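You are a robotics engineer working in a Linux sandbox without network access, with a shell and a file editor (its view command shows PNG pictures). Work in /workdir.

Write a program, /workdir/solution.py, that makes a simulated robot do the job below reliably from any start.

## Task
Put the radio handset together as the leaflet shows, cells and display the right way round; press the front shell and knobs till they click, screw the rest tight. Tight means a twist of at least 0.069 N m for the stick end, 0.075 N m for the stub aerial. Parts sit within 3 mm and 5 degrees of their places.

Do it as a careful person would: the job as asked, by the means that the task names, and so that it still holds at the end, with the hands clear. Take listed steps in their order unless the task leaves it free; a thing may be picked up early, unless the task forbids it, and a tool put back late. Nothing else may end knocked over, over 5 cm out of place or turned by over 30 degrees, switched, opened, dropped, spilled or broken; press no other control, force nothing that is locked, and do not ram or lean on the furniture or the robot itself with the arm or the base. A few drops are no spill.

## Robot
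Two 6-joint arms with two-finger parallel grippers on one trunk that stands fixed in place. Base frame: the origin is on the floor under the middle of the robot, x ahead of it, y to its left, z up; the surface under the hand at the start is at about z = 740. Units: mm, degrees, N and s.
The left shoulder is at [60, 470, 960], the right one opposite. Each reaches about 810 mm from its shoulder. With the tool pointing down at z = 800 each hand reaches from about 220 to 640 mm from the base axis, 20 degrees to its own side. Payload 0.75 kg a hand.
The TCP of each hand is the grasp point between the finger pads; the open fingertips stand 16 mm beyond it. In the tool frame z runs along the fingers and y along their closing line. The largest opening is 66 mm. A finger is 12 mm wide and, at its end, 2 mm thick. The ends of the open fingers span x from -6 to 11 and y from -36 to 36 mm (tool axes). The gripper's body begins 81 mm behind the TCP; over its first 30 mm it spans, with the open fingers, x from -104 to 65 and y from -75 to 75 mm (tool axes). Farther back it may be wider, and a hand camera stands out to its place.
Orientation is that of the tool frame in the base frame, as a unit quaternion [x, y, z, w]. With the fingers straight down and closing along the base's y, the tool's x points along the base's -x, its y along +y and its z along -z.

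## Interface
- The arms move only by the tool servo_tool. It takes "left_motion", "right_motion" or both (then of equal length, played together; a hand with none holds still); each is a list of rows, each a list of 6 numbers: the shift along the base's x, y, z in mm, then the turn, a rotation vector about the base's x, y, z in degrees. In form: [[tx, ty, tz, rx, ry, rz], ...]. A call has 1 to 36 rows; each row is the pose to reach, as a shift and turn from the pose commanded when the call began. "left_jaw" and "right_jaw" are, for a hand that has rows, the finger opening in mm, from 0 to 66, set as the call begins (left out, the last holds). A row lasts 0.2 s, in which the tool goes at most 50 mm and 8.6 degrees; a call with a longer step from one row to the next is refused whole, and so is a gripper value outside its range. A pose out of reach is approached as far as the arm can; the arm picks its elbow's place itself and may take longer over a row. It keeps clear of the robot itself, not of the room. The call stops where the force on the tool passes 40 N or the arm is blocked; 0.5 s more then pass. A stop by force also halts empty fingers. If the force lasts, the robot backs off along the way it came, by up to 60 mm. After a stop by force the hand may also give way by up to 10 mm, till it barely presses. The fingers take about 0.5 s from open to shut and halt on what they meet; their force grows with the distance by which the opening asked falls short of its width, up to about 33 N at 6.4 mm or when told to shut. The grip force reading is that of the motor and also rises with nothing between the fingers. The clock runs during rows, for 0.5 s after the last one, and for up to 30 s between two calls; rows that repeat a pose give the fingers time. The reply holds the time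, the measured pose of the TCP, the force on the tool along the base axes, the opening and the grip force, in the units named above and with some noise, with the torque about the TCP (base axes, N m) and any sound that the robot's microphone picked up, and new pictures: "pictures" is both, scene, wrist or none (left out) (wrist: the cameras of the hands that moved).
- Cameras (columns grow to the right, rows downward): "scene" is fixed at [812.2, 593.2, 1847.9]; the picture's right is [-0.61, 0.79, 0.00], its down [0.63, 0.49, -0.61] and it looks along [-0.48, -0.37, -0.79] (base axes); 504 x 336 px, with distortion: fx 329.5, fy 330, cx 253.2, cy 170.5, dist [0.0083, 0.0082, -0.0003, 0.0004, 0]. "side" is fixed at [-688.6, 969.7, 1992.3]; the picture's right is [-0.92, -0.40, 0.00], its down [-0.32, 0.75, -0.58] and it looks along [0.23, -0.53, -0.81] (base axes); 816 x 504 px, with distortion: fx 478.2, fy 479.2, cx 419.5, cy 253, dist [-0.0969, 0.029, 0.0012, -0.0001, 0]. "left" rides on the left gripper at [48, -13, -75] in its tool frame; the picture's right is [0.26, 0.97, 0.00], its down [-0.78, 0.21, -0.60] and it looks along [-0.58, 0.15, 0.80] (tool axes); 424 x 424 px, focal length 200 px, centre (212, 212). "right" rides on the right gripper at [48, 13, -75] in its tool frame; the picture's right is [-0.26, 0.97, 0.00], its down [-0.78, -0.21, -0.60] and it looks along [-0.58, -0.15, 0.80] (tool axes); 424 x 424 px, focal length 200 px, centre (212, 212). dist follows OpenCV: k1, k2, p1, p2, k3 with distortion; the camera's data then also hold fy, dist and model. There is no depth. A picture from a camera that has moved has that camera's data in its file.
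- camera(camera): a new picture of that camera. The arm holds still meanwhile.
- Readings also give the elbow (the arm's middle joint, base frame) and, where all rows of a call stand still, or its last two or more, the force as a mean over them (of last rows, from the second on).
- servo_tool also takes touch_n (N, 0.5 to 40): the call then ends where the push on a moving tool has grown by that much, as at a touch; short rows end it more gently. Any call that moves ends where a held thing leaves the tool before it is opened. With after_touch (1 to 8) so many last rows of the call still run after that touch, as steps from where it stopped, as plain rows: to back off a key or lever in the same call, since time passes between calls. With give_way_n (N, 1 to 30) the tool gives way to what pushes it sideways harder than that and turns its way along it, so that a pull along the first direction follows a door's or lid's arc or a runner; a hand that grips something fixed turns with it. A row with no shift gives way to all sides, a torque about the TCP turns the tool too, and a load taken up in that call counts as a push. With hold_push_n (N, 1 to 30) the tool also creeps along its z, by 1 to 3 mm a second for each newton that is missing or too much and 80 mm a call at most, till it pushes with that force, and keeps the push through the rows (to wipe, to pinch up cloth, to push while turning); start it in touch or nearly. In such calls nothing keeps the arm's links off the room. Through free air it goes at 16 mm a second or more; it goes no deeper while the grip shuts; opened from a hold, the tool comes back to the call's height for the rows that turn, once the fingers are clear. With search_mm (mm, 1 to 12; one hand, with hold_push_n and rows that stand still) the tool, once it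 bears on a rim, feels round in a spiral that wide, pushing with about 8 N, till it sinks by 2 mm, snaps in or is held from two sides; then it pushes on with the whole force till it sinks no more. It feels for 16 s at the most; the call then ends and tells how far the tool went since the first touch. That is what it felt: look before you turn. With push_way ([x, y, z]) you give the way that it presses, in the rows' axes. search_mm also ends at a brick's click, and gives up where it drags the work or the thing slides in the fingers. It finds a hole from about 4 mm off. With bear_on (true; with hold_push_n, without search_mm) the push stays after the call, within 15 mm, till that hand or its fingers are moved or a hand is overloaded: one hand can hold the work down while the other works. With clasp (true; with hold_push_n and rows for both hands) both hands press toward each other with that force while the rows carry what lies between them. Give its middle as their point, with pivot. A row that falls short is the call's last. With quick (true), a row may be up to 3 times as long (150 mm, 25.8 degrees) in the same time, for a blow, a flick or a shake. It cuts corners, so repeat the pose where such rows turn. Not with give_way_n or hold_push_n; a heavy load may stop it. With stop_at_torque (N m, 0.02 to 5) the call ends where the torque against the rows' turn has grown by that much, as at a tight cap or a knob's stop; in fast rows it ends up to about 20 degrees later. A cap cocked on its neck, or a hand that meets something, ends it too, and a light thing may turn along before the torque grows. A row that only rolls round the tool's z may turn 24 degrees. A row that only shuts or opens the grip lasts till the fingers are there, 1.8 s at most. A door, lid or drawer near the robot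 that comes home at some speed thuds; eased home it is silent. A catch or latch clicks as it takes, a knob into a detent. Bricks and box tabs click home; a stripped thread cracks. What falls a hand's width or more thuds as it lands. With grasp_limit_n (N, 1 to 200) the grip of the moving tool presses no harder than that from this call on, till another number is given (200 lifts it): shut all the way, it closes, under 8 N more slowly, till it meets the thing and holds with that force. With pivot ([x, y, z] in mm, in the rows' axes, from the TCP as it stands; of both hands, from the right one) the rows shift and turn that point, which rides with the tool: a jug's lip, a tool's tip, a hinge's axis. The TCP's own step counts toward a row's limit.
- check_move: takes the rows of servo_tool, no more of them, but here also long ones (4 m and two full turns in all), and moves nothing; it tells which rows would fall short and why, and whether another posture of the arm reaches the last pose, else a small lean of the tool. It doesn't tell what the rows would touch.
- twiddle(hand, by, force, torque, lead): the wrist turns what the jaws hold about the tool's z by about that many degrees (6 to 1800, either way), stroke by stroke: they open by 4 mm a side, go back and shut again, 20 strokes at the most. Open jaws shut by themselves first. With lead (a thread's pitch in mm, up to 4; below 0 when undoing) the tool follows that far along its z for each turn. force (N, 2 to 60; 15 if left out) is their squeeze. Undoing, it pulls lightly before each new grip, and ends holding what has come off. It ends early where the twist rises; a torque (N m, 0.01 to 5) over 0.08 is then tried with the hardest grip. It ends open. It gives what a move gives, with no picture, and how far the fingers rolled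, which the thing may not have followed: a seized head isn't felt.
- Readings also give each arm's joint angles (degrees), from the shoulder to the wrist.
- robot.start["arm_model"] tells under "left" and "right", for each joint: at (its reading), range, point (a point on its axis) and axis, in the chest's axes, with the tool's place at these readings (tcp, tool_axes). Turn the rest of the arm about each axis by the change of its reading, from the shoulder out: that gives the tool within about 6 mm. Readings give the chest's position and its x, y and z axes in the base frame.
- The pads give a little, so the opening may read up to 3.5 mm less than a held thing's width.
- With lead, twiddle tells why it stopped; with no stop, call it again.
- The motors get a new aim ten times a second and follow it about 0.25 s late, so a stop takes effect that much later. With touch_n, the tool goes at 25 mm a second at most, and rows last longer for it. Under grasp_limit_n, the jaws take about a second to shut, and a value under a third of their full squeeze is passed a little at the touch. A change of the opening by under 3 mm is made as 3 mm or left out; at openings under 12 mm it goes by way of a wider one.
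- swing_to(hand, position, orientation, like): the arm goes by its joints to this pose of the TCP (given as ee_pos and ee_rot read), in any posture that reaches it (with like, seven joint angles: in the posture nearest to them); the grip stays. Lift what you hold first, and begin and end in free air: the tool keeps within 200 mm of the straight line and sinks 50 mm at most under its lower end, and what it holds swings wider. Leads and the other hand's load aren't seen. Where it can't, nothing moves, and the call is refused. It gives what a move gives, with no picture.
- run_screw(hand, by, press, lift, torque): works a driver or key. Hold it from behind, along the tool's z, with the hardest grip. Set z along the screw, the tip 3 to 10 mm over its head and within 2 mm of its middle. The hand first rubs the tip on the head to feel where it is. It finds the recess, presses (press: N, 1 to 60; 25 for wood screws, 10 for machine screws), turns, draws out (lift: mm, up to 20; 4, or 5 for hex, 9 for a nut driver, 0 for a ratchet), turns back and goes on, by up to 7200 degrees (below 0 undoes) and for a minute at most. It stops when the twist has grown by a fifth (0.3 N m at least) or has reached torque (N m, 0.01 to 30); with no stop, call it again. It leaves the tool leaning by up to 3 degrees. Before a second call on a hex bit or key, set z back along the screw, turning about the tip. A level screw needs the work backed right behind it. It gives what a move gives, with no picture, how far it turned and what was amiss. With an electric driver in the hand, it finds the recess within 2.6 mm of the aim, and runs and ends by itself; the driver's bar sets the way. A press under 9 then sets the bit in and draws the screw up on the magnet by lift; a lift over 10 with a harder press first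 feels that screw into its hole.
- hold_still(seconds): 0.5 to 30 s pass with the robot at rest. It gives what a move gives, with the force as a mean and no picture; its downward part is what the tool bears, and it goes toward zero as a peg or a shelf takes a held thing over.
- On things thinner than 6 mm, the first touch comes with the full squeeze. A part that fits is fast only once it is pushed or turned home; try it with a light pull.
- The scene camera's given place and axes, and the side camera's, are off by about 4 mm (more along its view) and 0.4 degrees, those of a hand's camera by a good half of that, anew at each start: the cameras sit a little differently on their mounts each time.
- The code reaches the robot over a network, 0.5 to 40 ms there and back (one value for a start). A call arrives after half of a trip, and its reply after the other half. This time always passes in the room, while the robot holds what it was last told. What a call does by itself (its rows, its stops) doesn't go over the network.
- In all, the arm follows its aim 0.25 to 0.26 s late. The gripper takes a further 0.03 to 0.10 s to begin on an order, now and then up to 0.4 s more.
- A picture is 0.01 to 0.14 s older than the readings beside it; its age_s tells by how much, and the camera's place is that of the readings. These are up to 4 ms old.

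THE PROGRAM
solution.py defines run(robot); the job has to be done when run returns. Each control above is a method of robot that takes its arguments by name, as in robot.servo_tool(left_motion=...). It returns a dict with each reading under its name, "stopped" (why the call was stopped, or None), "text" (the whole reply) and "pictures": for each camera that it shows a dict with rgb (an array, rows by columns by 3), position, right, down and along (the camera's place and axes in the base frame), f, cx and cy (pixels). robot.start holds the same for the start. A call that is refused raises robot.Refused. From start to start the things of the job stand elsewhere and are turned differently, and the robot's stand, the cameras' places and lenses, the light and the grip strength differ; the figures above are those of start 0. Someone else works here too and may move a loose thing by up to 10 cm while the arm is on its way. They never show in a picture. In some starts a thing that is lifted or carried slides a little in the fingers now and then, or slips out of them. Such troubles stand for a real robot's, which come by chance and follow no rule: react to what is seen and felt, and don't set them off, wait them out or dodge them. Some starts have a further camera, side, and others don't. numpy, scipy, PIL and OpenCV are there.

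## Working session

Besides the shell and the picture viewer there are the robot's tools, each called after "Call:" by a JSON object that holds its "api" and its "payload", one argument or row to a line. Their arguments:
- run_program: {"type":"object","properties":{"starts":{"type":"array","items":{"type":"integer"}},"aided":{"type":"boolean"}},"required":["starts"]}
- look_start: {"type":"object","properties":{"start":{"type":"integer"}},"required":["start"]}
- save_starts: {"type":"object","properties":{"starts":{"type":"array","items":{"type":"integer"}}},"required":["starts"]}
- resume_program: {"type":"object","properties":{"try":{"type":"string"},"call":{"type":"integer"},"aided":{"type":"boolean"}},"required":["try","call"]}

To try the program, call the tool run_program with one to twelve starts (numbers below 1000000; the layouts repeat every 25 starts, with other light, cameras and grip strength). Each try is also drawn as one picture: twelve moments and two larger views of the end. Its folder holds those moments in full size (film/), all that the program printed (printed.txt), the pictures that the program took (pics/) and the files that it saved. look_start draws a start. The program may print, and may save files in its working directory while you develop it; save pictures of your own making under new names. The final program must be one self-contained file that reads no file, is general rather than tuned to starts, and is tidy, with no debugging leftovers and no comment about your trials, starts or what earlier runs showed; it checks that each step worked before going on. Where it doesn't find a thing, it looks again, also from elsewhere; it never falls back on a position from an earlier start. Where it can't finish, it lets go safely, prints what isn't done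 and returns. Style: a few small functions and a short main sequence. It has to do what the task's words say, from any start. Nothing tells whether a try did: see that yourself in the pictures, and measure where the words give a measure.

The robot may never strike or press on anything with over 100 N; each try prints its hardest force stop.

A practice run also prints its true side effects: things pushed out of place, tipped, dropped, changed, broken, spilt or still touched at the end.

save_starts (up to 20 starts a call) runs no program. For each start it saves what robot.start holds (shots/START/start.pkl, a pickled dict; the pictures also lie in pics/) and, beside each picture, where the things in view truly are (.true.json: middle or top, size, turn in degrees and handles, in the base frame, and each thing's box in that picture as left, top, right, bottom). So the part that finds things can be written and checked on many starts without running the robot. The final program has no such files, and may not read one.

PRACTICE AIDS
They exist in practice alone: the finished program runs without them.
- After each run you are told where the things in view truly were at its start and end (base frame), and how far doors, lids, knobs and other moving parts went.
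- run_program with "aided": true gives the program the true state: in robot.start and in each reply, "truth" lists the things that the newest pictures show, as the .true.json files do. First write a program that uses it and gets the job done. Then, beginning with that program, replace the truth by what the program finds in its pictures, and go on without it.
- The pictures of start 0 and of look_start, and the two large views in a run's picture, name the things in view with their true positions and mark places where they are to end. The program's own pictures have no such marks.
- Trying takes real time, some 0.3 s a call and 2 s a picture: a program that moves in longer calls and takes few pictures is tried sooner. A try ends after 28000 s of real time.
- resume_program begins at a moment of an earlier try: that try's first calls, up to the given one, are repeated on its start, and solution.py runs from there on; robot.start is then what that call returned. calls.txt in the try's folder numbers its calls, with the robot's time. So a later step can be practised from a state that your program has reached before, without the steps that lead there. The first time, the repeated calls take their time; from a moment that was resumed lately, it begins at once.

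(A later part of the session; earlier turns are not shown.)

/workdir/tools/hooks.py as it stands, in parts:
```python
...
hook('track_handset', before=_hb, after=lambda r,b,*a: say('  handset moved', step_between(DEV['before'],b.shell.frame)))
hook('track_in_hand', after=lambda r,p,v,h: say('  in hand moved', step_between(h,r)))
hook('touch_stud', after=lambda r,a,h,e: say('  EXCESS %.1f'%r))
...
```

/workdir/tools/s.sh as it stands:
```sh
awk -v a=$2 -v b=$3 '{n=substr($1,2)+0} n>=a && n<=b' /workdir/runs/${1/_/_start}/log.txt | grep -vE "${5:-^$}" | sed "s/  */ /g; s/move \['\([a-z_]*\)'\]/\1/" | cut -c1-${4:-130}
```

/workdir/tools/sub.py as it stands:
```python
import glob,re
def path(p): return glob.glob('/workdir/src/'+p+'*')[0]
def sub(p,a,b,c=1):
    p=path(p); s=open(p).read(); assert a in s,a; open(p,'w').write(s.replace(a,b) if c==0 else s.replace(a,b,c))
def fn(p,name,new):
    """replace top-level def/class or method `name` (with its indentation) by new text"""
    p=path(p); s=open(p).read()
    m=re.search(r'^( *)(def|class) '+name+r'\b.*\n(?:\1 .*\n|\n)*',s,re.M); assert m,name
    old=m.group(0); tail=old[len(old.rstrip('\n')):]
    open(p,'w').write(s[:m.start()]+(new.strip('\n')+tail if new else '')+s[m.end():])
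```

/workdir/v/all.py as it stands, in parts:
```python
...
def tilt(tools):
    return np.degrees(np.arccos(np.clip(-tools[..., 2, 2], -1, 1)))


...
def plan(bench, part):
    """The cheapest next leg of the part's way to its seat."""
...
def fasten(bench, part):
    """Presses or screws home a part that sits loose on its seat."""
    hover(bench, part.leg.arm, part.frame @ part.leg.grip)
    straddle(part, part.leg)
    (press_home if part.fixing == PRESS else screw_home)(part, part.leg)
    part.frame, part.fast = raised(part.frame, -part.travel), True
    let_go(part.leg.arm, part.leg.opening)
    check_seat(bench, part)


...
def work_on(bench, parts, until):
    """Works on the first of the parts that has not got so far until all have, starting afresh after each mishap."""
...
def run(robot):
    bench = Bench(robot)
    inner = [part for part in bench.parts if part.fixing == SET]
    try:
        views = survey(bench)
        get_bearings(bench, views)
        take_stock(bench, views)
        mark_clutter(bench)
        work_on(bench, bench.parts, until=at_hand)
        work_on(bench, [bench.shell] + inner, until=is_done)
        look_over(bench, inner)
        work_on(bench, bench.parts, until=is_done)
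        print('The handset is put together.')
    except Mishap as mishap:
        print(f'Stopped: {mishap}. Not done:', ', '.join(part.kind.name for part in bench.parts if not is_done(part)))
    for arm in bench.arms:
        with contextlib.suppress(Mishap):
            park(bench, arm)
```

```bash
cd /workdir/tools && python - <<'E'
from sub import *
sub('j','''    """Presses or screws home a part that sits loose on its seat."""
''','''    """Presses or screws home a part that sits loose on its seat, with the hand upright."""
    if tilt(part.frame @ part.leg.grip) > 3:
        part.leg = plan(bench, part)
''')
sub('j','''        work_on(bench, bench.parts, until=at_hand)
        work_on(bench, [bench.shell] + inner, until=is_done)
''','''        work_on(bench, [bench.shell], until=is_done)
        work_on(bench, bench.parts, until=at_hand)
        work_on(bench, inner, until=is_done)
''')
E
cd /workdir; for s in 402 414 417 418 421 422 423 424; do echo $s; grep -E "== part 1[4-8]|EXCESS|sinks|in hand" runs/035_start$s/log.txt | awk '/== part 14/{f=1} f' | sed 's/real.*//; s/  */ /g; s/in hand moved/ih/' | awk '/== part/{if(p!=$4)printf "\n  %s:",$4; p=$4; next} {$1=""; printf "%s |",$0}' | sed 's/\[ */[/g' | cut -c1-420; echo; done
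```

```text
402

  14: ih [0.9 0.8 -0.4 -0. -0.1 -0. ] | EXCESS 0.5 | move ['sinks_in'] [2.1 0.9 0.6 -0. -0.3 -0. ] F [-3.5, -1.4, 0.7] w 14.7 | move ['sinks_in'] [1.2 1.3 1.3 0.1 -0.3 0.1] F [3.0, 1.4, -2.3] w 14.7 | move ['sinks_in'] [-0.2 0.1 -0.1 0. 0. 0.1] F [-0.4, 0.8, 1.6] w 14.7 | move ['sinks_in'] [-0.1 -0.6 0.2 0. 0.2 -0. ] F [1.0, 0.5, 1.1] w 14.7 | move ['sinks_in'] [1. 0.4 2.3 0.2 -0.5 0. ] F [-0.1, 1.1, 6.4] w 14.7 | si
  15: ih [-0. 0.9 0.2 0.1 0. -0. ] | EXCESS -0.1 | move ['sinks_in'] [-0.6 0.7 -0.2 0.1 -0. 0.1] F [-3.6, -1.4, 0.5] w 14.7 | move ['sinks_in'] [-0.1 -0.7 -0.2 -0.1 -0. 0.2] F [-3.5, -0.7, 0.6] w 14.7 | move ['sinks_in'] [0. -0.2 -0.6 -0.1 0.2 0. ] F [-4.1, -1.2, 1.2] w 14.7 | move ['sinks_in'] [1.4 0.9 4.5 0.2 -0.3 -0. ] F [-1.1, -0.8, 7.9] w 14.7 | sinks False [1.4 0.9 5.8 0.2 -0.3 -0. ] | ih [0.1 0.9 0.3 0.2 0.4 0
  16: ih [1.2 0.7 -1.1 -0.1 0.3 0. ] | EXCESS 1.8 | move ['sinks_in'] [0. 0.1 -0.3 0.2 -0.2 0.1] F [4.2, 0.3, -1.3] w 12.6 | move ['sinks_in'] [0.1 -0.1 0.4 0. -0.1 0.1] F [-1.1, 0.0, 3.1] w 12.6 | move ['sinks_in'] [0.3 0.3 1.8 0. -0.2 -0.1] F [1.3, -0.7, 9.1] w 12.6 | sinks True [0.4 0.2 -0.7 0.1 -0.3 0. ] |
  17: ih [1.3 0.8 -1.1 -0.1 1.8 -0. ] | EXCESS 1.7 | move ['sinks_in'] [0.1 0.6 0.7 -0.1 0.2 -0. ] F [5.0, 2.1, -0.5] w 12.9 | move ['sinks_in'] [0.5 -0.4 1.2 0.1 0.1 -0. ] F [0.4, 0.1, 3.0] w 12.9 | move ['sinks_in'] [0.2 -0.1 2.7 0. -0.1 -0. ] F [-1.2, 0.0, 5.1] w 12.9 | sinks True [0.8 -0.5 0.2 0.1 0.1 -0. ] |
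  18: ih [2.9 0.5 0.1 -0.4 2. -0. ] | EXCESS 0.5 | move ['sinks_in'] [-0.2 1.2 -0.3 -0.1 -0.1 -0.3] F [-3.3, -1.3, 0.0] w 13.5 | move ['sinks_in'] [0.6 0.8 0.1 0. -0.1 -0. ] F [0.5, 0.0, -2.5] w 13.5 | move ['sinks_in'] [0.8 0.7 0.8 0.1 -0.2 0. ] F [3.7, 1.5, -2.7] w 13.5 | move ['sinks_in'] [-0.4 0.3 0.4 0. 0.1 0.1] F [0.6, 1.4, 1.0] w 13.5 | move ['sinks_in'] [0.4 0.4 4.5 0.1 -0.1 0. ] F [-3.3, -0.2, 12.7] w 13.5 |

414

  14: ih [0.3 -0. 1.2 0.1 2. -0. ] | EXCESS -1.2 | move ['sinks_in'] [0.3 -0.6 1.4 -0.1 -0.1 0.1] F [5.1, -0.3, -1.8] w 14.8 | move ['sinks_in'] [-0.5 0.9 0.2 0.3 0. -0.4] F [0.7, 0.9, 2.1] w 14.8 | move ['sinks_in'] [0.3 0.7 -0.3 0.2 -0.1 -0.3] F [-3.3, -0.1, 0.9] w 14.8 | move ['sinks_in'] [-0.2 0.1 -1.1 0.1 0.1 -0.2] F [-3.3, 0.4, -0.4] w 14.8 | move ['sinks_in'] [0.2 -0.1 -0.3 -0.2 0. -0.1] F [0.1, -0.2, 1.2] w 1
  15: ih [-1.2 0.1 1.3 0.1 -2. 0. ] | EXCESS -1.1 | move ['sinks_in'] [0.7 -2.1 1.1 -0. -0.2 -0.5] F [3.9, -0.2, -0.8] w 14.8 | move ['sinks_in'] [-0.1 -1.9 -0.2 -0.1 0.1 0.2] F [0.0, -1.1, 0.9] w 14.8 | move ['sinks_in'] [0.2 -0.4 -0.4 -0. 0. -0.2] F [1.0, -0.3, -1.6] w 14.8 | move ['sinks_in'] [0.4 0.8 0.3 0.1 0.2 -0.1] F [0.4, -0.4, 1.1] w 14.8 | move ['sinks_in'] [0.8 -0.3 2.3 -0.1 -0.3 0.1] F [-0.1, -0.7, 7.5] w
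  16: ih [1.3 0. 0.7 -0.2 1.9 0. ] | EXCESS 0.1 | move ['sinks_in'] [0.8 0.8 -0.4 -0.3 -0.2 0.3] F [5.8, 0.4, -1.6] w 13.0 | move ['sinks_in'] [-0.4 0.6 -1. 0.2 0. 0.3] F [4.3, 0.9, -2.4] w 13.0 | move ['sinks_in'] [0.2 -0.5 -0. -0.2 0.1 -0.2] F [0.2, -0.1, -2.2] w 13.0 | move ['sinks_in'] [0. -0.4 0.7 0.2 0.1 -0.2] F [1.4, -0.3, 2.7] w 13.0 | move ['sinks_in'] [0.1 -0.1 2.1 -0. -0.1 -0. ] F [-0.3, -0.2, 5.6] w 13.0 
  17: ih [0.4 -0.1 0.1 -0.5 2. -0. ] | EXCESS 0.3 | move ['sinks_in'] [1.4 -0.4 1.2 0. -0.4 -0.1] F [4.1, 0.5, -1.0] w 12.7 | move ['sinks_in'] [-0.3 -0.1 -0.4 -0.2 0.1 0.1] F [0.9, 0.2, 0.6] w 12.7 | move ['sinks_in'] [1. 0.4 1.2 0.1 -0.1 0.1] F [-0.2, 1.6, 4.2] w 12.7 | move ['sinks_in'] [-0. -0.1 2.4 0.1 0. -0.1] F [-3.9, -0.2, 12.1] w 12.7 | sinks True [1. 0.4 -0.1 0.1 -0. -0. ] |
  18: ih [-0.5 0.1 -0.3 -0.4 -0.7 -0. ] | EXCESS 0.6 | move ['sinks_in'] [1.3 0.1 0.4 0. -0.1 0.2] F [4.6, -0.4, -1.4] w 13.9 | move ['sinks_in'] [1.2 -0.1 0.4 0.1 -0.1 -0. ] F [4.0, 0.2, -1.0] w 13.9 | move ['sinks_in'] [-0.1 -0.2 0.5 0. -0.1 -0. ] F [3.7, -0.2, -2.5] w 13.9 | move ['sinks_in'] [-0.4 -0. 0.1 -0.1 -0. -0.2] F [-0.5, 0.3, 6.1] w 13.9 | move ['sinks_in'] [0.2 -0. 3.1 -0. -0.1 0. ] F [-2.3, 0.2, 16.7] w

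417

  14: ih [-1.4 0. 0.2 -0. -1.9 -0. ] | EXCESS -0.0 | move ['sinks_in'] [2.1 -0.6 2.8 0. -0.4 0.1] F [3.8, 0.4, -2.2] w 14.7 | move ['sinks_in'] [0.7 -0. -1.2 0. -0. 0. ] F [-0.6, -0.1, 2.0] w 14.7 | move ['sinks_in'] [0.5 0.1 0.2 0.1 0. -0.1] F [3.1, 1.3, -2.9] w 14.7 | move ['sinks_in'] [0.3 0.2 0.7 -0. 0.2 -0.2] F [0.6, -0.4, 2.2] w 14.7 | move ['sinks_in'] [0.6 0.2 2.1 0. -0.3 -0. ] F [-0.3, -0.9, 9.5] w 14.7 | si
  15: ih [-0.3 0. 1.1 0.1 -1.9 -0. ] | EXCESS 0.0 | move ['sinks_in'] [1.3 0.2 2.1 -0.1 0.1 -0.1] F [3.9, 1.4, -1.1] w 14.7 | move ['sinks_in'] [0.5 0.2 0.4 0. 0.2 -0.2] F [1.3, -0.1, 2.3] w 14.7 | move ['sinks_in'] [0.4 0.5 -0.4 -0. 0.2 -0.1] F [1.2, 0.9, 2.5] w 14.7 | move ['sinks_in'] [0.5 -0.1 2. 0. -0.1 0.1] F [0.1, -1.1, 7.6] w 14.7 | sinks True [0.9 0.4 -0.5 -0. 0.1 0. ] |
  16: ih [0.6 0.1 -0.1 -0.2 0.3 -0. ] | EXCESS 1.0 | move ['sinks_in'] [-0.1 0.6 1.3 -0.1 -0.2 -0.2] F [5.6, 1.5, -1.6] w 13.0 | move ['sinks_in'] [0.6 0.3 0.6 0. -0.3 -0.2] F [-3.1, 0.3, 0.8] w 13.0 | move ['sinks_in'] [0.7 -0.6 0.4 0.2 -0.1 -0.2] F [-4.3, -1.2, 0.9] w 13.0 | move ['sinks_in'] [0.9 -0.5 0.5 0.2 -0.1 -0.3] F [-3.6, -1.5, -0.3] w 13.0 | move ['sinks_in'] [-0.7 -0.8 -0.4 -0.2 0.2 -0.2] F [0.7, -0.3, 0.
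  17: ih [0.6 -0.1 -0.2 -0.2 0.4 -0. ] | EXCESS 0.7 | move ['sinks_in'] [-2. -0.6 -0.9 0.1 -0. 0. ] F [-4.0, -0.8, 1.4] w 13.0 | move ['sinks_in'] [-0.2 -0.2 0.1 -0.1 0. -0. ] F [-2.7, -1.1, -0.1] w 13.0 | move ['sinks_in'] [0.2 0.4 0.9 -0. -0.1 0.1] F [-0.5, 0.6, 7.1] w 13.0 | move ['sinks_in'] [0.2 0.1 2.5 0. -0.1 0. ] F [-1.4, 0.7, 10.5] w 13.0 | sinks True [0.4 0.5 0. -0. -0.1 0.1] |
  18: ih [0.4 0. -0.6 -0.2 -0.2 0. ] | EXCESS 1.0 | move ['sinks_in'] [0.9 -0.5 0.3 -0.1 0. 0.1] F [4.6, 0.1, -1.5] w 13.4 | move ['sinks_in'] [-0. -0.1 0.3 0.1 0.1 -0.3] F [4.0, -0.1, -2.0] w 13.4 | move ['sinks_in'] [-0.6 0. 0.3 0. -0. 0.3] F [-0.6, 1.3, 8.7] w 13.4 | move ['sinks_in'] [0.1 0.1 3.1 0. -0.1 0. ] F [-0.8, -0.5, 15.1] w 13.4 | sinks True [-0.5 0.1 0.6 0.1 -0.1 0.3] |

418

  14: ih [-0.6 0. 1.1 -0.1 -2.2 0. ] | EXCESS -0.2 | move ['sinks_in'] [-0. -0. 0.9 -0.2 0.1 -0.1] F [-3.3, -0.7, 1.2] w 14.3 | move ['sinks_in'] [-0.3 0.1 -0.2 0. 0.1 -0.1] F [0.6, -0.2, 2.5] w 14.3 | move ['sinks_in'] [0.8 -0. 2.5 0.1 -0.3 -0. ] F [0.1, 0.7, 6.0] w 14.3 | sinks True [0.5 0.1 0. 0.1 -0.1 -0.1] |
  15: ih [-0.4 0.1 -0.3 0.2 -1.8 0. ] | EXCESS -0.2 | move ['sinks_in'] [0.4 0.3 0.7 0.1 -0.4 0.1] F [5.0, 0.9, -2.0] w 14.3 | move ['sinks_in'] [0.2 0.2 0.9 0.1 -0.4 0.2] F [-4.6, -0.3, 0.7] w 14.3 | move ['sinks_in'] [0.7 0.3 1.1 0.1 -0.4 0.2] F [-4.2, -0.8, 0.2] w 14.3 | move ['sinks_in'] [0.5 0.4 0.1 -0.1 0. -0.3] F [-3.5, 0.9, 0.9] w 14.3 | move ['sinks_in'] [0.1 0.2 0.5 0.3 -0.2 0.1] F [0.6, 0.1, 2.0] w 14.3 | 
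  16: ih [0.7 -0. 0.4 -0.4 0.2 -0. ] | EXCESS 1.4 | move ['sinks_in'] [-0.6 0.2 0.1 0.1 0.1 -0.5] F [-4.3, -1.5, 0.5] w 12.9 | move ['sinks_in'] [-0.4 0. 0.2 0. 0. -0.2] F [-4.5, -0.4, 0.7] w 12.9 | move ['sinks_in'] [-0. -0.2 0.5 -0.3 -0.1 0.3] F [0.2, 0.5, 5.2] w 12.9 | move ['sinks_in'] [-0. 0.2 2.3 -0. -0. 0.1] F [-2.1, 0.2, 8.7] w 12.9 | sinks True [-0. -0.1 -0.2 -0.3 -0.1 0.4] |
  17: ih [1.1 0. 0.5 -0.4 0.1 0. ] | EXCESS 1.3 | move ['sinks_in'] [1.3 0.2 2.4 0.1 -0.4 -0. ] F [4.1, -0.9, -2.2] w 12.6 | move ['sinks_in'] [-0.2 0.9 -0.4 -0.3 0. 0.1] F [0.1, 0.5, 1.5] w 12.6 | move ['sinks_in'] [-0.4 0.5 -0.7 -0.2 0.1 0.2] F [-2.0, -0.7, -0.1] w 12.6 | move ['sinks_in'] [-0.2 -0.2 0.2 0.2 0.1 0.2] F [-1.0, -0.1, -2.4] w 12.6 | move ['sinks_in'] [1.4 -0.6 3.3 0. -0.3 0.2] F [-1.3, 0.5, 8.2] w 12.
  18: ih [0.5 -0.1 -0.5 -0.3 -1.1 0. ] | EXCESS 1.2 | move ['sinks_in'] [-0.2 1.4 -0.2 0. 0. -0.1] F [1.3, 1.1, 1.5] w 13.3 | move ['sinks_in'] [-0.7 0.5 -1.9 -0. 0.2 -0.1] F [-1.4, -0.7, 1.1] w 13.3 | move ['sinks_in'] [-0.3 -0.6 -1. 0. -0.1 -0. ] F [2.0, 0.0, -2.8] w 13.3 | move ['sinks_in'] [0.3 -0.1 0. 0. -0.1 0.1] F [-2.1, -0.3, -2.0] w 13.3 | move ['sinks_in'] [-0.6 0.1 0.4 -0. 0.1 0.2] F [0.3, -1.3, 5.9] w 13.

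421

  14: ih [-0.7 0.2 1.1 0.1 -2. -0. ] | EXCESS -0.3 | move ['sinks_in'] [-0.2 1.2 0. -0. -0. -0.1] F [4.0, 0.6, -1.7] w 14.5 | move ['sinks_in'] [-0.3 0.9 -0.5 -0.1 -0.1 -0.1] F [-2.0, -0.1, 1.1] w 14.5 | move ['sinks_in'] [-0.2 0.4 -0.3 -0.1 -0.2 -0.1] F [-2.0, 1.4, 1.4] w 14.5 | move ['sinks_in'] [3.1 0. 3.2 0.2 -0.8 -0. ] F [-3.1, 0.7, 10.8] w 14.5 | sinks False [3.1 0. 4.5 0.2 -0.8 -0. ] | ih [-0. 0.1 0.2 0.2 0.2 
  15: ih [-0.8 0.1 0.1 0. -2. -0. ] | EXCESS 0.4 | move ['sinks_in'] [0.6 0.2 0. 0.1 -0.3 -0.7] F [4.1, 0.0, -2.2] w 15.0 | move ['sinks_in'] [0.5 -0.1 -0.3 -0.2 -0.2 -0. ] F [-3.5, -0.2, -0.4] w 15.0 | move ['sinks_in'] [0.4 -0.3 0.8 -0.2 0. 0.1] F [0.7, -0.5, 1.5] w 15.0 | move ['sinks_in'] [1. -0.3 1.9 0. -0.2 0. ] F [-0.5, 0.6, 7.7] w 15.0 | sinks True [1.5 -0.5 -0.6 -0.2 -0.2 0.2] |
  16: ih [0.6 0.2 -0. -0.1 0.3 0. ] | EXCESS 1.2 | move ['sinks_in'] [-0. 0.1 -1.1 0.1 0.2 0. ] F [4.0, 0.5, -1.9] w 12.5 | move ['sinks_in'] [-0.4 -0.1 0.5 0.1 -0.2 -0.1] F [0.7, 0.0, 2.8] w 12.5 | move ['sinks_in'] [0.3 0. 1.9 0. -0.1 0. ] F [-0.7, -0.1, 8.6] w 12.5 | sinks True [-0.2 -0.1 -0.6 0.1 -0.3 -0.1] |
  17: ih [0.5 0. -0.4 -0.2 0.4 0. ] | EXCESS 1.2 | move ['sinks_in'] [0.7 -0.2 -0.1 0. -0.1 -0. ] F [3.0, -0.7, -1.7] w 12.5 | move ['sinks_in'] [-0.1 0. -0. -0.2 -0.1 -0.2] F [3.0, 1.2, -3.3] w 12.5 | move ['sinks_in'] [0.1 -0.2 0.4 -0.1 -0.1 -0.2] F [-0.6, 0.3, 6.5] w 12.5 | move ['sinks_in'] [0.3 0.1 1.9 0. -0. 0. ] F [-3.1, 0.3, 15.5] w 12.5 | sinks True [0.4 -0.1 -0.6 -0.1 -0.1 -0.2] |
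  18: ih [0.2 0.2 -0.3 -0.1 -1. 0. ] | EXCESS -1.0 | move ['sinks_in'] [-0.4 -0.2 -0. 0. 0.1 -0.1] F [2.7, 0.4, -1.6] w 13.2 | move ['sinks_in'] [0.2 -0.1 4.6 -0. -0.3 0.2] F [-4.7, 1.3, 18.4] w 13.2 | sinks False [0.2 -0.1 5.1 -0. -0.3 0.2] | ih [0.1 0.2 -0.4 -0.1 -1.1 -0. ] | EXCESS -0.0 | move ['sinks_in'] [0.6 -0.3 -0.4 -0.1 -0.1 0.1] F [3.6, 0.3, -2.5] w 13.2 | move ['sinks_in'] [-1. -0.3 -0.4 0. 0.3 0.1] F [1.7

422

  14: ih [-1.2 0.2 0.1 -0.1 -2.1 -0. ] | EXCESS -0.4 | move ['sinks_in'] [1. -0.4 0.9 -0.2 -0. 0. ] F [4.2, 0.2, -1.3] w 14.8 | move ['sinks_in'] [1.2 -1.2 0.9 -0.2 -0.1 -0.1] F [4.0, -0.3, -1.6] w 14.8 | move ['sinks_in'] [0.2 -0.9 0.6 -0.1 -0. 0.1] F [3.6, -0.8, -1.3] w 14.8 | move ['sinks_in'] [-0.6 -0.7 -1.1 -0.1 0. 0.1] F [-0.1, -0.6, 0.8] w 14.8 | move ['sinks_in'] [0.9 0.5 0.8 0.1 0.1 0.1] F [-1.3, -0.7, -2.5]
  15: ih [0.8 0.1 0.9 0.1 2.3 0. ] | EXCESS -0.4 | move ['sinks_in'] [0.9 0.7 0. 0.2 0.1 -0.2] F [4.2, -0.7, -0.9] w 14.4 | move ['sinks_in'] [0.3 0.1 0.1 -0. -0.1 -0.1] F [3.5, -1.0, -0.6] w 14.4 | move ['sinks_in'] [0.3 0.2 -0.8 -0. 0. 0.1] F [1.4, -0.2, 2.8] w 14.4 | move ['sinks_in'] [0.7 -0. 2.5 -0.1 -0.2 0.1] F [-0.3, 0.8, 9.0] w 14.4 | sinks True [1. 0.2 -0. -0.1 -0.2 0.2] |
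  16: ih [0.7 0.2 -0.4 -0.2 0.2 0. ] | EXCESS 0.8 | move ['sinks_in'] [-0. 0.1 -0.1 -0.1 0.1 0.1] F [-3.5, 0.2, 0.0] w 12.5 | move ['sinks_in'] [0.1 -0.1 0.9 0. -0. -0.1] F [1.0, 1.4, 5.6] w 12.5 | move ['sinks_in'] [0.1 0.1 2.5 0. -0.1 0. ] F [-1.4, 1.7, 10.6] w 12.5 | sinks True [0.2 -0. -0. 0. -0.1 -0.1] |
  17: ih [0.6 0.1 -0.8 -0.2 0.5 -0. ] | EXCESS 1.1 | move ['sinks_in'] [0.1 -0.3 0. -0. -0.1 -0.1] F [0.7, 0.0, 1.2] w 12.5 | move ['sinks_in'] [0.2 0.1 0.4 -0. -0.1 -0.1] F [-0.1, -0.5, 4.8] w 12.5 | move ['sinks_in'] [0.1 0.3 2. 0. -0.1 -0. ] F [-0.3, -0.1, 11.2] w 12.5 | sinks True [0.3 0.4 -0.5 -0. -0.3 -0.2] |
  18: ih [0.6 0.1 0.1 -0.4 0.7 0. ] | EXCESS 0.3 | move ['sinks_in'] [0.4 0.2 0.1 0.2 -0.2 0.1] F [4.0, -0.8, -1.8] w 13.9 | move ['sinks_in'] [-0.7 0. 0.4 0.1 0.1 0.1] F [-0.1, 0.9, 6.0] w 13.9 | move ['sinks_in'] [0.4 0. 3.1 -0. -0.1 0. ] F [-3.3, 0.5, 16.4] w 13.9 | sinks True [-0.3 0.1 0.6 0.1 -0. 0.1] |

423

  14: ih [-0.4 0. 1.1 0.2 -0.2 0. ] | EXCESS -0.4 | move ['sinks_in'] [1.6 0.1 0.8 -0. -0.2 -0. ] F [5.2, -1.0, -2.4] w 14.7 | move ['sinks_in'] [1.6 -0.4 0.7 0. -0.4 -0.4] F [4.3, 0.8, -1.3] w 14.7 | move ['sinks_in'] [-0.3 -0. -0.4 0.1 0.2 0.5] F [-0.9, 0.4, 0.5] w 14.7 | move ['sinks_in'] [-0.4 -0.1 -0.5 -0.2 0.2 0. ] F [2.1, 0.4, -2.2] w 14.7 | move ['sinks_in'] [0.7 -0.2 2.2 0.2 -0.3 -0. ] F [0.9, -0.4, 3.8] w 1
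  15: ih [-0.3 0.1 0.8 0.1 -1.7 0. ] | EXCESS -0.8 | move ['sinks_in'] [2.3 -0.8 1.4 -0.1 -0.6 -0.1] F [3.7, -0.9, -2.0] w 14.4 | move ['sinks_in'] [0.3 -0.3 -0.8 -0.1 -0.2 -0.3] F [-0.9, 0.3, 1.0] w 14.4 | move ['sinks_in'] [0.9 0.2 0.6 -0.1 -0.3 -0. ] F [1.3, -1.4, 1.9] w 14.4 | move ['sinks_in'] [-0.2 0.2 2.2 0. -0. 0. ] F [0.3, -0.4, 5.7] w 14.4 | sinks True [0.7 0.5 -0.3 -0.1 -0.3 0. ] |
  16: ih [0.6 0. -0. -0.2 0.2 0. ] | EXCESS 1.2 | move ['sinks_in'] [0.4 -0.1 -0.2 0.1 -0. -0.1] F [5.5, 0.4, -2.7] w 12.9 | move ['sinks_in'] [-0.4 -0.2 0.5 0.1 -0.2 0.4] F [0.7, 0.9, 3.6] w 12.9 | move ['sinks_in'] [-0. 0.1 2.3 0. 0. 0. ] F [-0.1, -0.6, 7.7] w 12.9 | sinks True [-0.4 -0.1 -0.2 0.1 -0.2 0.5] |
  17: ih [1.8 0.1 0.2 -0.4 2. 0. ] | EXCESS 0.1 | move ['sinks_in'] [2.5 -0.5 1.2 0.1 -0.6 -0.2] F [4.5, 0.2, -1.3] w 12.9 | move ['sinks_in'] [1.2 -0.4 0.6 -0.2 -0.4 -0. ] F [1.0, -0.7, 1.4] w 12.9 | move ['sinks_in'] [-0.5 -0.3 0. -0.2 0.1 -0.1] F [-4.1, -0.5, 0.3] w 12.9 | move ['sinks_in'] [0.8 0.3 0.8 0.2 -0.3 -0.1] F [0.1, 0.3, 5.4] w 12.9 | move ['sinks_in'] [-0.2 -0.1 2.5 -0. 0. -0. ] F [-2.0, -0.3, 7.5] w 12
  18: ih [0.1 0.3 -0.1 -0.3 -0.2 0. ] | EXCESS 0.5 | move ['sinks_in'] [1. -0.6 0.7 -0.2 -0.1 0.1] F [4.1, -0.8, -1.8] w 13.8 | move ['sinks_in'] [-0.2 -0.7 -0.3 -0.1 -0. -0.5] F [-0.2, -0.2, 1.7] w 13.8 | move ['sinks_in'] [-0.7 -0.1 -0.1 0. 0.2 -0.1] F [-3.9, 0.4, 0.3] w 13.8 | move ['sinks_in'] [1.3 -0.1 1.1 -0. -0.1 0.3] F [-1.9, -0.2, -2.8] w 13.8 | move ['sinks_in'] [1.1 0. -0. 0. -0. -0.1] F [0.6, 0.4, 1.4] w 

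424

  14: ih [-0.8 0.2 0.3 0.1 -2. 0. ] | EXCESS -0.4 | move ['sinks_in'] [1.6 -1.1 0.8 0.1 -0.3 0.1] F [4.4, 0.4, -1.8] w 14.8 | move ['sinks_in'] [-1.3 -0.1 -0.9 -0. 0. 0. ] F [-1.1, -0.1, 0.6] w 14.8 | move ['sinks_in'] [0.1 -0.6 -1.2 0. 0.2 -0.3] F [-2.6, -0.8, 0.3] w 14.8 | move ['sinks_in'] [1.1 0.1 1. 0. -0.4 -0.1] F [3.2, -0.4, -2.8] w 14.8 | move ['sinks_in'] [0.9 1.3 0.5 0.2 -0.3 -0. ] F [-4.9, 0.2, 0.3] w 14.8
  15: ih [0.6 0. 0.2 0.2 0.1 0. ] | EXCESS 0.3 | move ['sinks_in'] [0. -0.1 0.2 -0.1 -0.2 0.2] F [-3.5, -1.5, 0.5] w 15.0 | move ['sinks_in'] [-0.5 0.1 0.1 -0.1 0.1 0.1] F [0.1, 0.6, 1.6] w 15.0 | move ['sinks_in'] [1.3 0.6 2. 0.1 -0.4 0. ] F [-0.8, 0.3, 6.6] w 15.0 | sinks True [0.8 0.7 -0.5 0. -0.3 0.1] |
  16: ih [1.4 0.2 0.1 -0.1 2.1 0. ] | EXCESS 0.7 | move ['sinks_in'] [0.8 -0.4 0.1 0.1 -0.3 0.1] F [4.1, 0.2, -1.8] w 12.5 | move ['sinks_in'] [0.9 -0.3 0.2 -0. -0.4 0.1] F [-2.0, -0.3, 1.9] w 12.5 | move ['sinks_in'] [-0.4 0.1 -0.6 -0.1 0.3 -0.1] F [-2.6, 0.1, -0.3] w 12.5 | move ['sinks_in'] [-0.2 -0.3 0.6 -0. 0. -0. ] F [-0.1, -0.8, 2.5] w 12.5 | move ['sinks_in'] [0.3 -0.1 2.2 0. -0.1 -0. ] F [0.8, 0.5, 6.3] w 12
  17: ih [0.5 0.1 -0.8 -0.1 -0.6 0. ] | EXCESS 1.0 | move ['sinks_in'] [-0.8 0.2 -0.2 0. -0.1 -0.1] F [-4.3, -0.7, 0.4] w 12.5 | move ['sinks_in'] [-0.6 0.2 -0.1 0. -0. -0.1] F [-3.2, -0.9, 0.2] w 12.5 | move ['sinks_in'] [-0.4 -0. 3.9 0.1 -0.2 -0. ] F [-0.8, -1.3, 6.6] w 12.5 | sinks False [-0.4 -0. 3.2 0.1 -0.2 -0. ] | ih [0.5 0.1 -0.8 -0.1 -0.4 0. ] | EXCESS 1.1 | move ['sinks_in'] [-0.8 -0.1 -0.1 -0. 0.2 0.1] F [
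  18: ih [1. 0.3 -0.7 -0.3 -0.3 -0. ] | EXCESS 1.1 | move ['sinks_in'] [0.7 -0.7 0.8 -0.1 -0.1 0. ] F [-2.1, -0.9, -0.1] w 13.5 | move ['sinks_in'] [-2. -0.4 -0.7 -0.1 0.2 -0.1] F [0.9, -0.3, 1.1] w 13.5 | move ['sinks_in'] [-0.6 -0.3 0.1 -0. 0.3 -0.1] F [-3.4, 0.1, 0.2] w 13.5 | move ['sinks_in'] [0.3 0.2 1. 0.1 -0.1 0.2] F [4.5, 0.8, -1.5] w 13.5 | move ['sinks_in'] [-0.3 0.4 0.7 0.2 0. 0.2] F [0.4, 0.4, 4.8] w 13.
```

```bash
cd /workdir; tools/s.sh 035_402 556 680 110 "move|press" | head -50
```

```text
[563] == part 15 knob real 1091s cpu 70s
[563] plan left cost 0.3 final True w 16.0 open 26.0 tilt 0/0 from [412.2 82. 754. ] tilt 0 to [470.7 611.1 77
[580] EXCESS -0.1
[584] sinks False [ 1.4 0.9 5.8 0.2 -0.3 -0. ]
[593] EXCESS 0.1
[598] sinks False [ 0.5 0.2 5.9 0.1 -0.3 0.4]
[607] EXCESS -0.8
[609] sinks False [ 0.9 0.6 6. 0.2 -0.4 0.3]
[617] EXCESS -0.8
[619] sinks False [ 1.4 -0. 5.6 0.3 -0.4 0.3]
[627] EXCESS -0.1
[629] sinks False [ 0.9 -0.4 6. 0.1 -0.6 0.1]
[638] EXCESS -0.0
[641] sinks False [ 1.1 0.1 5.6 0.2 -0.4 0.2]
[643] == part 15 knob real 1224s cpu 73s
[651] SEEK
[661] found [412.4 82.2 768.5] tilt 180 False truth err [ 2.4 -0.8 0.4] tilt 179 yaw 14.0
[661] == part 15 knob real 1254s cpu 74s
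[661] plan right cost 14.7 final False w 16.0 open 26.0 tilt 35/35 from [412.4 82.2 768.5] tilt 180 to [425.2 
[676] == part 15 knob real 1281s cpu 75s
[676] plan left cost 14.4 final False w 16.0 open 26.0 tilt 35/35 from [424.3 99.2 761.9] tilt 90 to [413. 80.
```

```bash
cd /workdir; grep -E "part 1[45]|track \[|plan" runs/035_start402/log.txt | awk '/== part 14/{f=1} f' | sed 's/  */ /g' | cut -c1-150 | head -24; cat src/f_finding.py
```

```text
[495] == part 14 knob real 983s cpu 67s
[495] plan right cost 20.5 final False w 16.0 open 26.0 tilt 0/0 from [ 383.3 -207.3 754.2] tilt 0 to [350.9 19.3 754. ] tilt 0
[497] track [ 383.6 -206.6 754. ] tilt 0 moved [ 0.3 0.7 -0.2 -0. -0.1 -0.3] q 0.64 truth err [1.6 0.4 0.2] tilt 0 yaw -115.0
[508] == part 14 knob real 1001s cpu 68s
[508] plan left cost 0.3 final True w 16.0 open 26.0 tilt 0/0 from [351.2 20.7 754. ] tilt 0 to [443.3 581.4 777.1] tilt 0
[511] track [352. 20.4 754. ] tilt 0 moved [ 0.8 -0.3 0. 0.1 0. 0.2] q 0.77 truth err [ 2. -0.6 0.2] tilt 0 yaw -54.0
[534] == part 14 knob real 1042s cpu 69s
[548] == part 15 knob real 1063s cpu 70s
[548] plan right cost 15.5 final False w 16.0 open 26.0 tilt 30/40 from [ 382.8 -273.6 747.9] tilt 90 to [408.8 78.1 756.7] tilt 20
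[550] track [ 382.5 -272.1 747.9] tilt 90 moved [-0.3 1.6 -0. -0.1 0. -2.9] q 0.63 truth err [ 2.1 1.9 -0.1] tilt 90 yaw -13.0
[563] == part 15 knob real 1091s cpu 70s
[563] plan left cost 0.3 final True w 16.0 open 26.0 tilt 0/0 from [412.2 82. 754. ] tilt 0 to [470.7 611.1 777.2] tilt 0
[567] track [413. 80.2 754. ] tilt 0 moved [ 0.8 -1.7 0. -0.1 -0.1 0.5] q 0.71 truth err [ 2. -1.8 -3.8] tilt 160 yaw 14.0
[643] == part 15 knob real 1224s cpu 73s
[661] == part 15 knob real 1254s cpu 74s
[661] plan right cost 14.7 final False w 16.0 open 26.0 tilt 35/35 from [412.4 82.2 768.5] tilt 180 to [425.2 96. 766.2] tilt 110
[664] track [410.6 80.5 768.3] tilt 180 moved [-1.8 -1.7 -0.2 0. 0. 0.1] q 0.74 truth err [ 0.6 -2.5 0.2] tilt 179 yaw 14.0
[676] == part 15 knob real 1281s cpu 75s
[676] plan left cost 14.4 final False w 16.0 open 26.0 tilt 35/35 from [424.3 99.2 761.9] tilt 90 to [413. 80.5 756.7] tilt 20
[680] track [423.2 99.1 761.9] tilt 90 moved [-1.1 -0.1 0. -0.1 0.1 -1. ] q 0.70 truth err [ 3.5 0.6 -0.1] tilt 90 yaw 119.0
[692] == part 15 knob real 1310s cpu 76s
[692] plan left cost 0.4 final True w 16.0 open 26.0 tilt 0/0 from [411.4 79.4 754. ] tilt 0 to [470.7 611.8 777. ] tilt 0
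[694] track [415.7 81.6 754. ] tilt 0 moved [ 4.2 2.2 0. -0.1 -0.1 -0.3] q 0.80 truth err [ 3.7 -0.4 0.2] tilt 0 yaw -75.0
[738] == part 15 knob real 1386s cpu 78s
# ---------------------------------------------------------------- finding parts

FREE, SLIDING = np.array([5, 5, 5, 20, 20, 20]), np.array([5, 5, 0.3, 0.3, 0.3, 20])
QUARTER_TURNS = pose(turn=np.degrees(Rotation.create_group('O').as_rotvec()))
SEEN = 0.45


def ground(floors, points, inset=0):
    """The height under each point: the table's, or that of one of the floors, each given as (frame, size)."""
    heights = np.full(points.shape[:-1], TABLE_TOP)
    for frame, size in floors:
        heights[(abs((points - frame[:3, 3]) @ frame[:3, :2]) < size / 2 - inset).all(-1)] = frame[2, 3]
    return heights


def middle_of(kind, frames):
    return apply(frames, kind.middle[None])[..., 0, :]


def centred(kind, turns, point):
    """The frames turned as given, with the middle of the part's body at the point."""
    return shifted(turns, point - middle_of(kind, turns))


def lowest(kind, frames):
    return apply(frames, kind.shape.corners)[..., 2].min(-1)


def set_down(kind, frames, floors):
    return raised(frames, ground(floors, middle_of(kind, frames)) - lowest(kind, frames))


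def alike_poses(kind, frame):
    return frame @ about(Z, np.arange(kind.repeats) * 360 / kind.repeats)


def nearest_alike(kind, frame, other):
    """Of the frames that leave the part looking the same, the one most like the other."""
    poses = frame @ about(Z, np.arange(0, 360, 1 if kind.repeats == ROUND else 360 / kind.repeats))
    return poses[norm(step_between(poses, other)[:, 3:]).argmin()]


def levelled(kind, frame):
    """The nearest pose in which the part can rest on a level surface."""
    up = frame[2, :3]
    downs = alike_poses(kind, kind.rests[:, None])[..., 2, :3].reshape(-1, 3)
    if kind.repeats == ROUND:
        downs = np.c_[np.outer(norm(kind.rests[:, 2, :2]), unit(up[:2])), kind.rests[:, 2, 2]]
    face = frame[:3, :3] @ downs[np.argmax(downs @ up)]
    angle = np.degrees(np.arccos(np.clip(face[2], -1, 1)))
    return centred(kind, about(unit(np.cross(face, Z)), angle) @ frame, middle_of(kind, frame))


def resting_turns(kind):
    """Orientations that cover the ways in which a part may lie about."""
    step = 15 if kind.size[0] > 100 else 30
    return np.concatenate([about(Z, np.arange(0, 360 / (kind.repeats if abs(rest[2, 2]) > 0.9 else 1), step)) @ rest
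                           for rest in kind.rests])


def lookalikes(kind, frame):
    """The other poses in which the part's body would fill much the same space."""
    turns = QUARTER_TURNS[(abs(abs(QUARTER_TURNS[:, :3, :3]) @ kind.size - kind.size) < 2.5).all(1)]
    if kind.repeats > 2:
        turns = np.array([UPRIGHT, UPSIDE_DOWN] + ON_SIDE * bool(np.ptp(kind.size) < 5))
    turned = centred(kind, frame @ turns[np.trace(turns, axis1=1, axis2=2) < 3], middle_of(kind, frame))
    return np.concatenate([turned, frame @ pose(np.outer(SIGNS, Z) * kind.size[2] / 5)])


def nearest_views(kind, views, point, count):
    """The closest views that show all round the point."""
    probes = point + np.vstack([np.eye(3), -np.eye(3)]) * np.minimum(max(kind.size) / 2, (40, 40, 10))
    shares = np.array([view.shows(probes).mean() for view in views])
    order = np.argsort([view.pixels(point)[1] / (share ** 2 + 1e-6) for view, share in zip(views, shares)])
    return [views[i] for i in order[:count] if shares[i] >= 0.5]


def ground_gap(kind, frames, floors):
    corners = apply(frames, kind.shape.corners)
    return (corners[..., 2] - ground(floors, corners, 3)).min(-1)


def plausibility(kind, frames, floors, others):
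    """Less than 1 for each frame in which the part would float, or lie in the ground or in other things."""
    gap, points = ground_gap(kind, frames, floors), apply(frames, kind.shape.patches[0][::3])
    inside = np.zeros(points.shape[:-1], bool)
    for shape, frame in others:
        inside |= shape.distance(apply(inv(frame), points)) < -1
        inside |= shape.distance(apply(inv(frame), middle_of(kind, frames)))[:, None] < -2
    return np.interp(gap, (-10, -2.5, 6, 12), (0.3, 1, 1, 0.7)) * (1 - 2 * inside.mean(-1))


def refined(kind, views, frames, floors, others, reaches):
    """The frames fitted both freely and as resting on the ground, with their qualities."""
    free = fit(views, kind.shape, frames, FREE, reaches, others)[0]
    level = set_down(kind, np.array([levelled(kind, frame) for frame in (free if views[1:] else frames)]), floors)
    frames = np.stack([free, fit(views, kind.shape, level, SLIDING, (4, 3, 2, 2), others)[0]])
    qualities = np.array([quality(views, kind.shape, some, others) * plausibility(kind, some, floors, others)
                          for some in frames])
    chosen = np.argmax(qualities + [[0], [0.03 + 0.05 / len(views)]], 0), np.arange(len(free))
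    return frames[chosen], qualities[chosen]


def best_pose(kind, views, frames, floors, others, reach):
    """The pose that the views show best, near one of the frames or a lookalike of it, with its quality."""
    if len(frames) > 5:
        frames = fit(views, kind.body, frames, FREE, reach * np.array([1, 0.8, 0.6, 0.45]))[0]
        qualities = quality(views, kind.shape, frames, reach=3)
        if qualities.max() < 0.2:
            return frames[0], 0
        frames = frames[np.argsort(-qualities)[:5]]
    frames, qualities = refined(kind, views, frames, floors, others, (reach * 0.7, 4, 3, 2, 2))
    frame, good = frames[qualities.argmax()], qualities.max()
    if good > 0.3:
        frames, qualities = refined(kind, views, lookalikes(kind, frame), floors, others, (reach, 4, 3, 2))
        if qualities.max() > good + 0.12 / len(views):
            return frames[qualities.argmax()], qualities.max()
    return frame, good


def snapped(view, shape, frame, point, steps, others):
    """The frame slid over the table and turned about the point to where its edges lie best, in ever finer steps."""
    moves = lattice(range(-7, 8), range(-7, 8), 0, 0, 0, np.arange(-3, 4) * min(5, 90 / shape.radius))
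    for step in steps:
        frames = nudged_about(point, frame, step * moves)
        frame = frames[sharpness(view, shape, frame, frames, others).argmax()]
    return frame


class Votes:
    """How much each spot over a patch of the bench looks like each colour, over all views."""

    def __init__(self, views, low, high, heights=(7, 21, 35, 43, 50)):
        axes = np.arange(low[0], high[0], 4), np.arange(low[1], high[1], 4), TABLE_TOP + np.array(heights)
        self.spots = np.stack(np.meshgrid(*axes, indexing='ij'), -1)
        self.views, self.samples, self.counts = views, [], np.zeros(self.spots.shape[:-1])
        for view in views:
            seen = norm(self.spots - view.camera[:3, 3]) < 420
            seen[seen] = view.shows(self.spots[seen], margin=2)
            self.samples.append((seen, view.sample(view.pixels(self.spots[seen])[0])))
            self.counts += seen
        self.bare = self.share([GREEN_MAT, WOOD])
        covered = np.uint8(self.bare[..., :2].max(-1) < 0.25)
        _, regions, boxes, _ = cv2.connectedComponentsWithStats(covered)
        large = covered * (boxes[regions, 2:4].max(-1) > 28)
        self.cluttered = self.spots[grown(large, 2) > 0][:, 0, :2]

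    def share(self, colours):
        total = np.zeros(self.counts.shape)
        for seen, tone in self.samples:
            total[seen] += np.max([likeness(colour, tone) for colour in colours], 0)
        return total / (self.counts + 0.5)

    def peaks(self, bench, kind, taken, count):
        """The likeliest spots for a kind of part, away from the (shape, pose) already taken."""
        body = self.share([kind.colour]).max(-1, keepdims=True)
        share = self.share(set(kind.shape.colours) - {ANY}) * np.sqrt(body) * (1 - self.bare) ** 2
        width = np.sort(kind.size)[1] / 4
        share = cv2.GaussianBlur(share, (0, 0), width / 4) - 0.7 * cv2.GaussianBlur(share, (0, 0), width * 0.8)
        free = np.ones(share.shape, bool)
        for shape, frame in taken:
            near = norm(self.spots - frame[:3, 3]) < shape.radius + 10
            free[near] &= shape.distance(apply(inv(frame), self.spots[near])) > 5
        sunk = self.spots[..., 2] < ground(bench.floors(kind), self.spots)
        share *= (free & ~sunk & ~bench.clutter[cells(self.spots)]) * np.where((free | sunk).all(-1), 1, 0.3)[..., None]
        for _ in range(count):
            spot = self.spots.reshape(-1, 3)[share.argmax()]
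            yield spot
            share[norm((self.spots - spot)[..., :2]) < max(kind.size) * 0.7] = -1


def nearby(taken, point, distance):
    return [(shape, frame) for shape, frame in taken if norm(frame[:3, 3] - point) < shape.radius + distance]


def credibility(bench, votes, kind, frame):
    """Less than 1 where a part is unlikely to be: off the table, in clutter, or where a close look has failed."""
    point = middle_of(kind, frame)
    ahead = point[0] - bench.mat[0, 3]
    doubts = sum(norm(point - other) < 15 for other in bench.doubted)
    doubts += 3 * (ahead < TABLE_EDGE or bench.clutter[cells(point)])
    if kind.shape.radius < 100 and not bench.over_handset(point):
        doubts += ahead > -TABLE_EDGE or (norm(votes.cluttered - point[:2]) < 3).any()
    return 0.75 ** doubts


def find(bench, kind, count, votes, taken):
    """The poses of at most so many parts of a kind, the clearest first, with their qualities."""
    found, floors = [], bench.floors(kind)
    for spot in votes.peaks(bench, kind, taken, count + 10):
        views = nearest_views(kind, votes.views, spot, 6)
        if len(views) >= 2:
            frames = centred(kind, resting_turns(kind), spot)
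            frames = set_down(kind, frames, floors) if len(kind.rests) == 1 else frames
            frame, good = best_pose(kind, views, frames, floors, nearby(taken, spot, 60), 6 + max(kind.size) / 6)
            good *= credibility(bench, votes, kind, frame) * (good > SEEN - 0.1)
            twins = [item for item in found if norm(middle_of(kind, item[0]) - middle_of(kind, frame)) < 12]
            if good > max([0] + [other for _, other in twins]):
                found = [item for item in found if not any(item is twin for twin in twins)] + [(frame, good)]
        if sum(good > SEEN + 0.2 for _, good in found) >= count:
            break
    return sorted(found, key=lambda item: -item[1])[:count]
```

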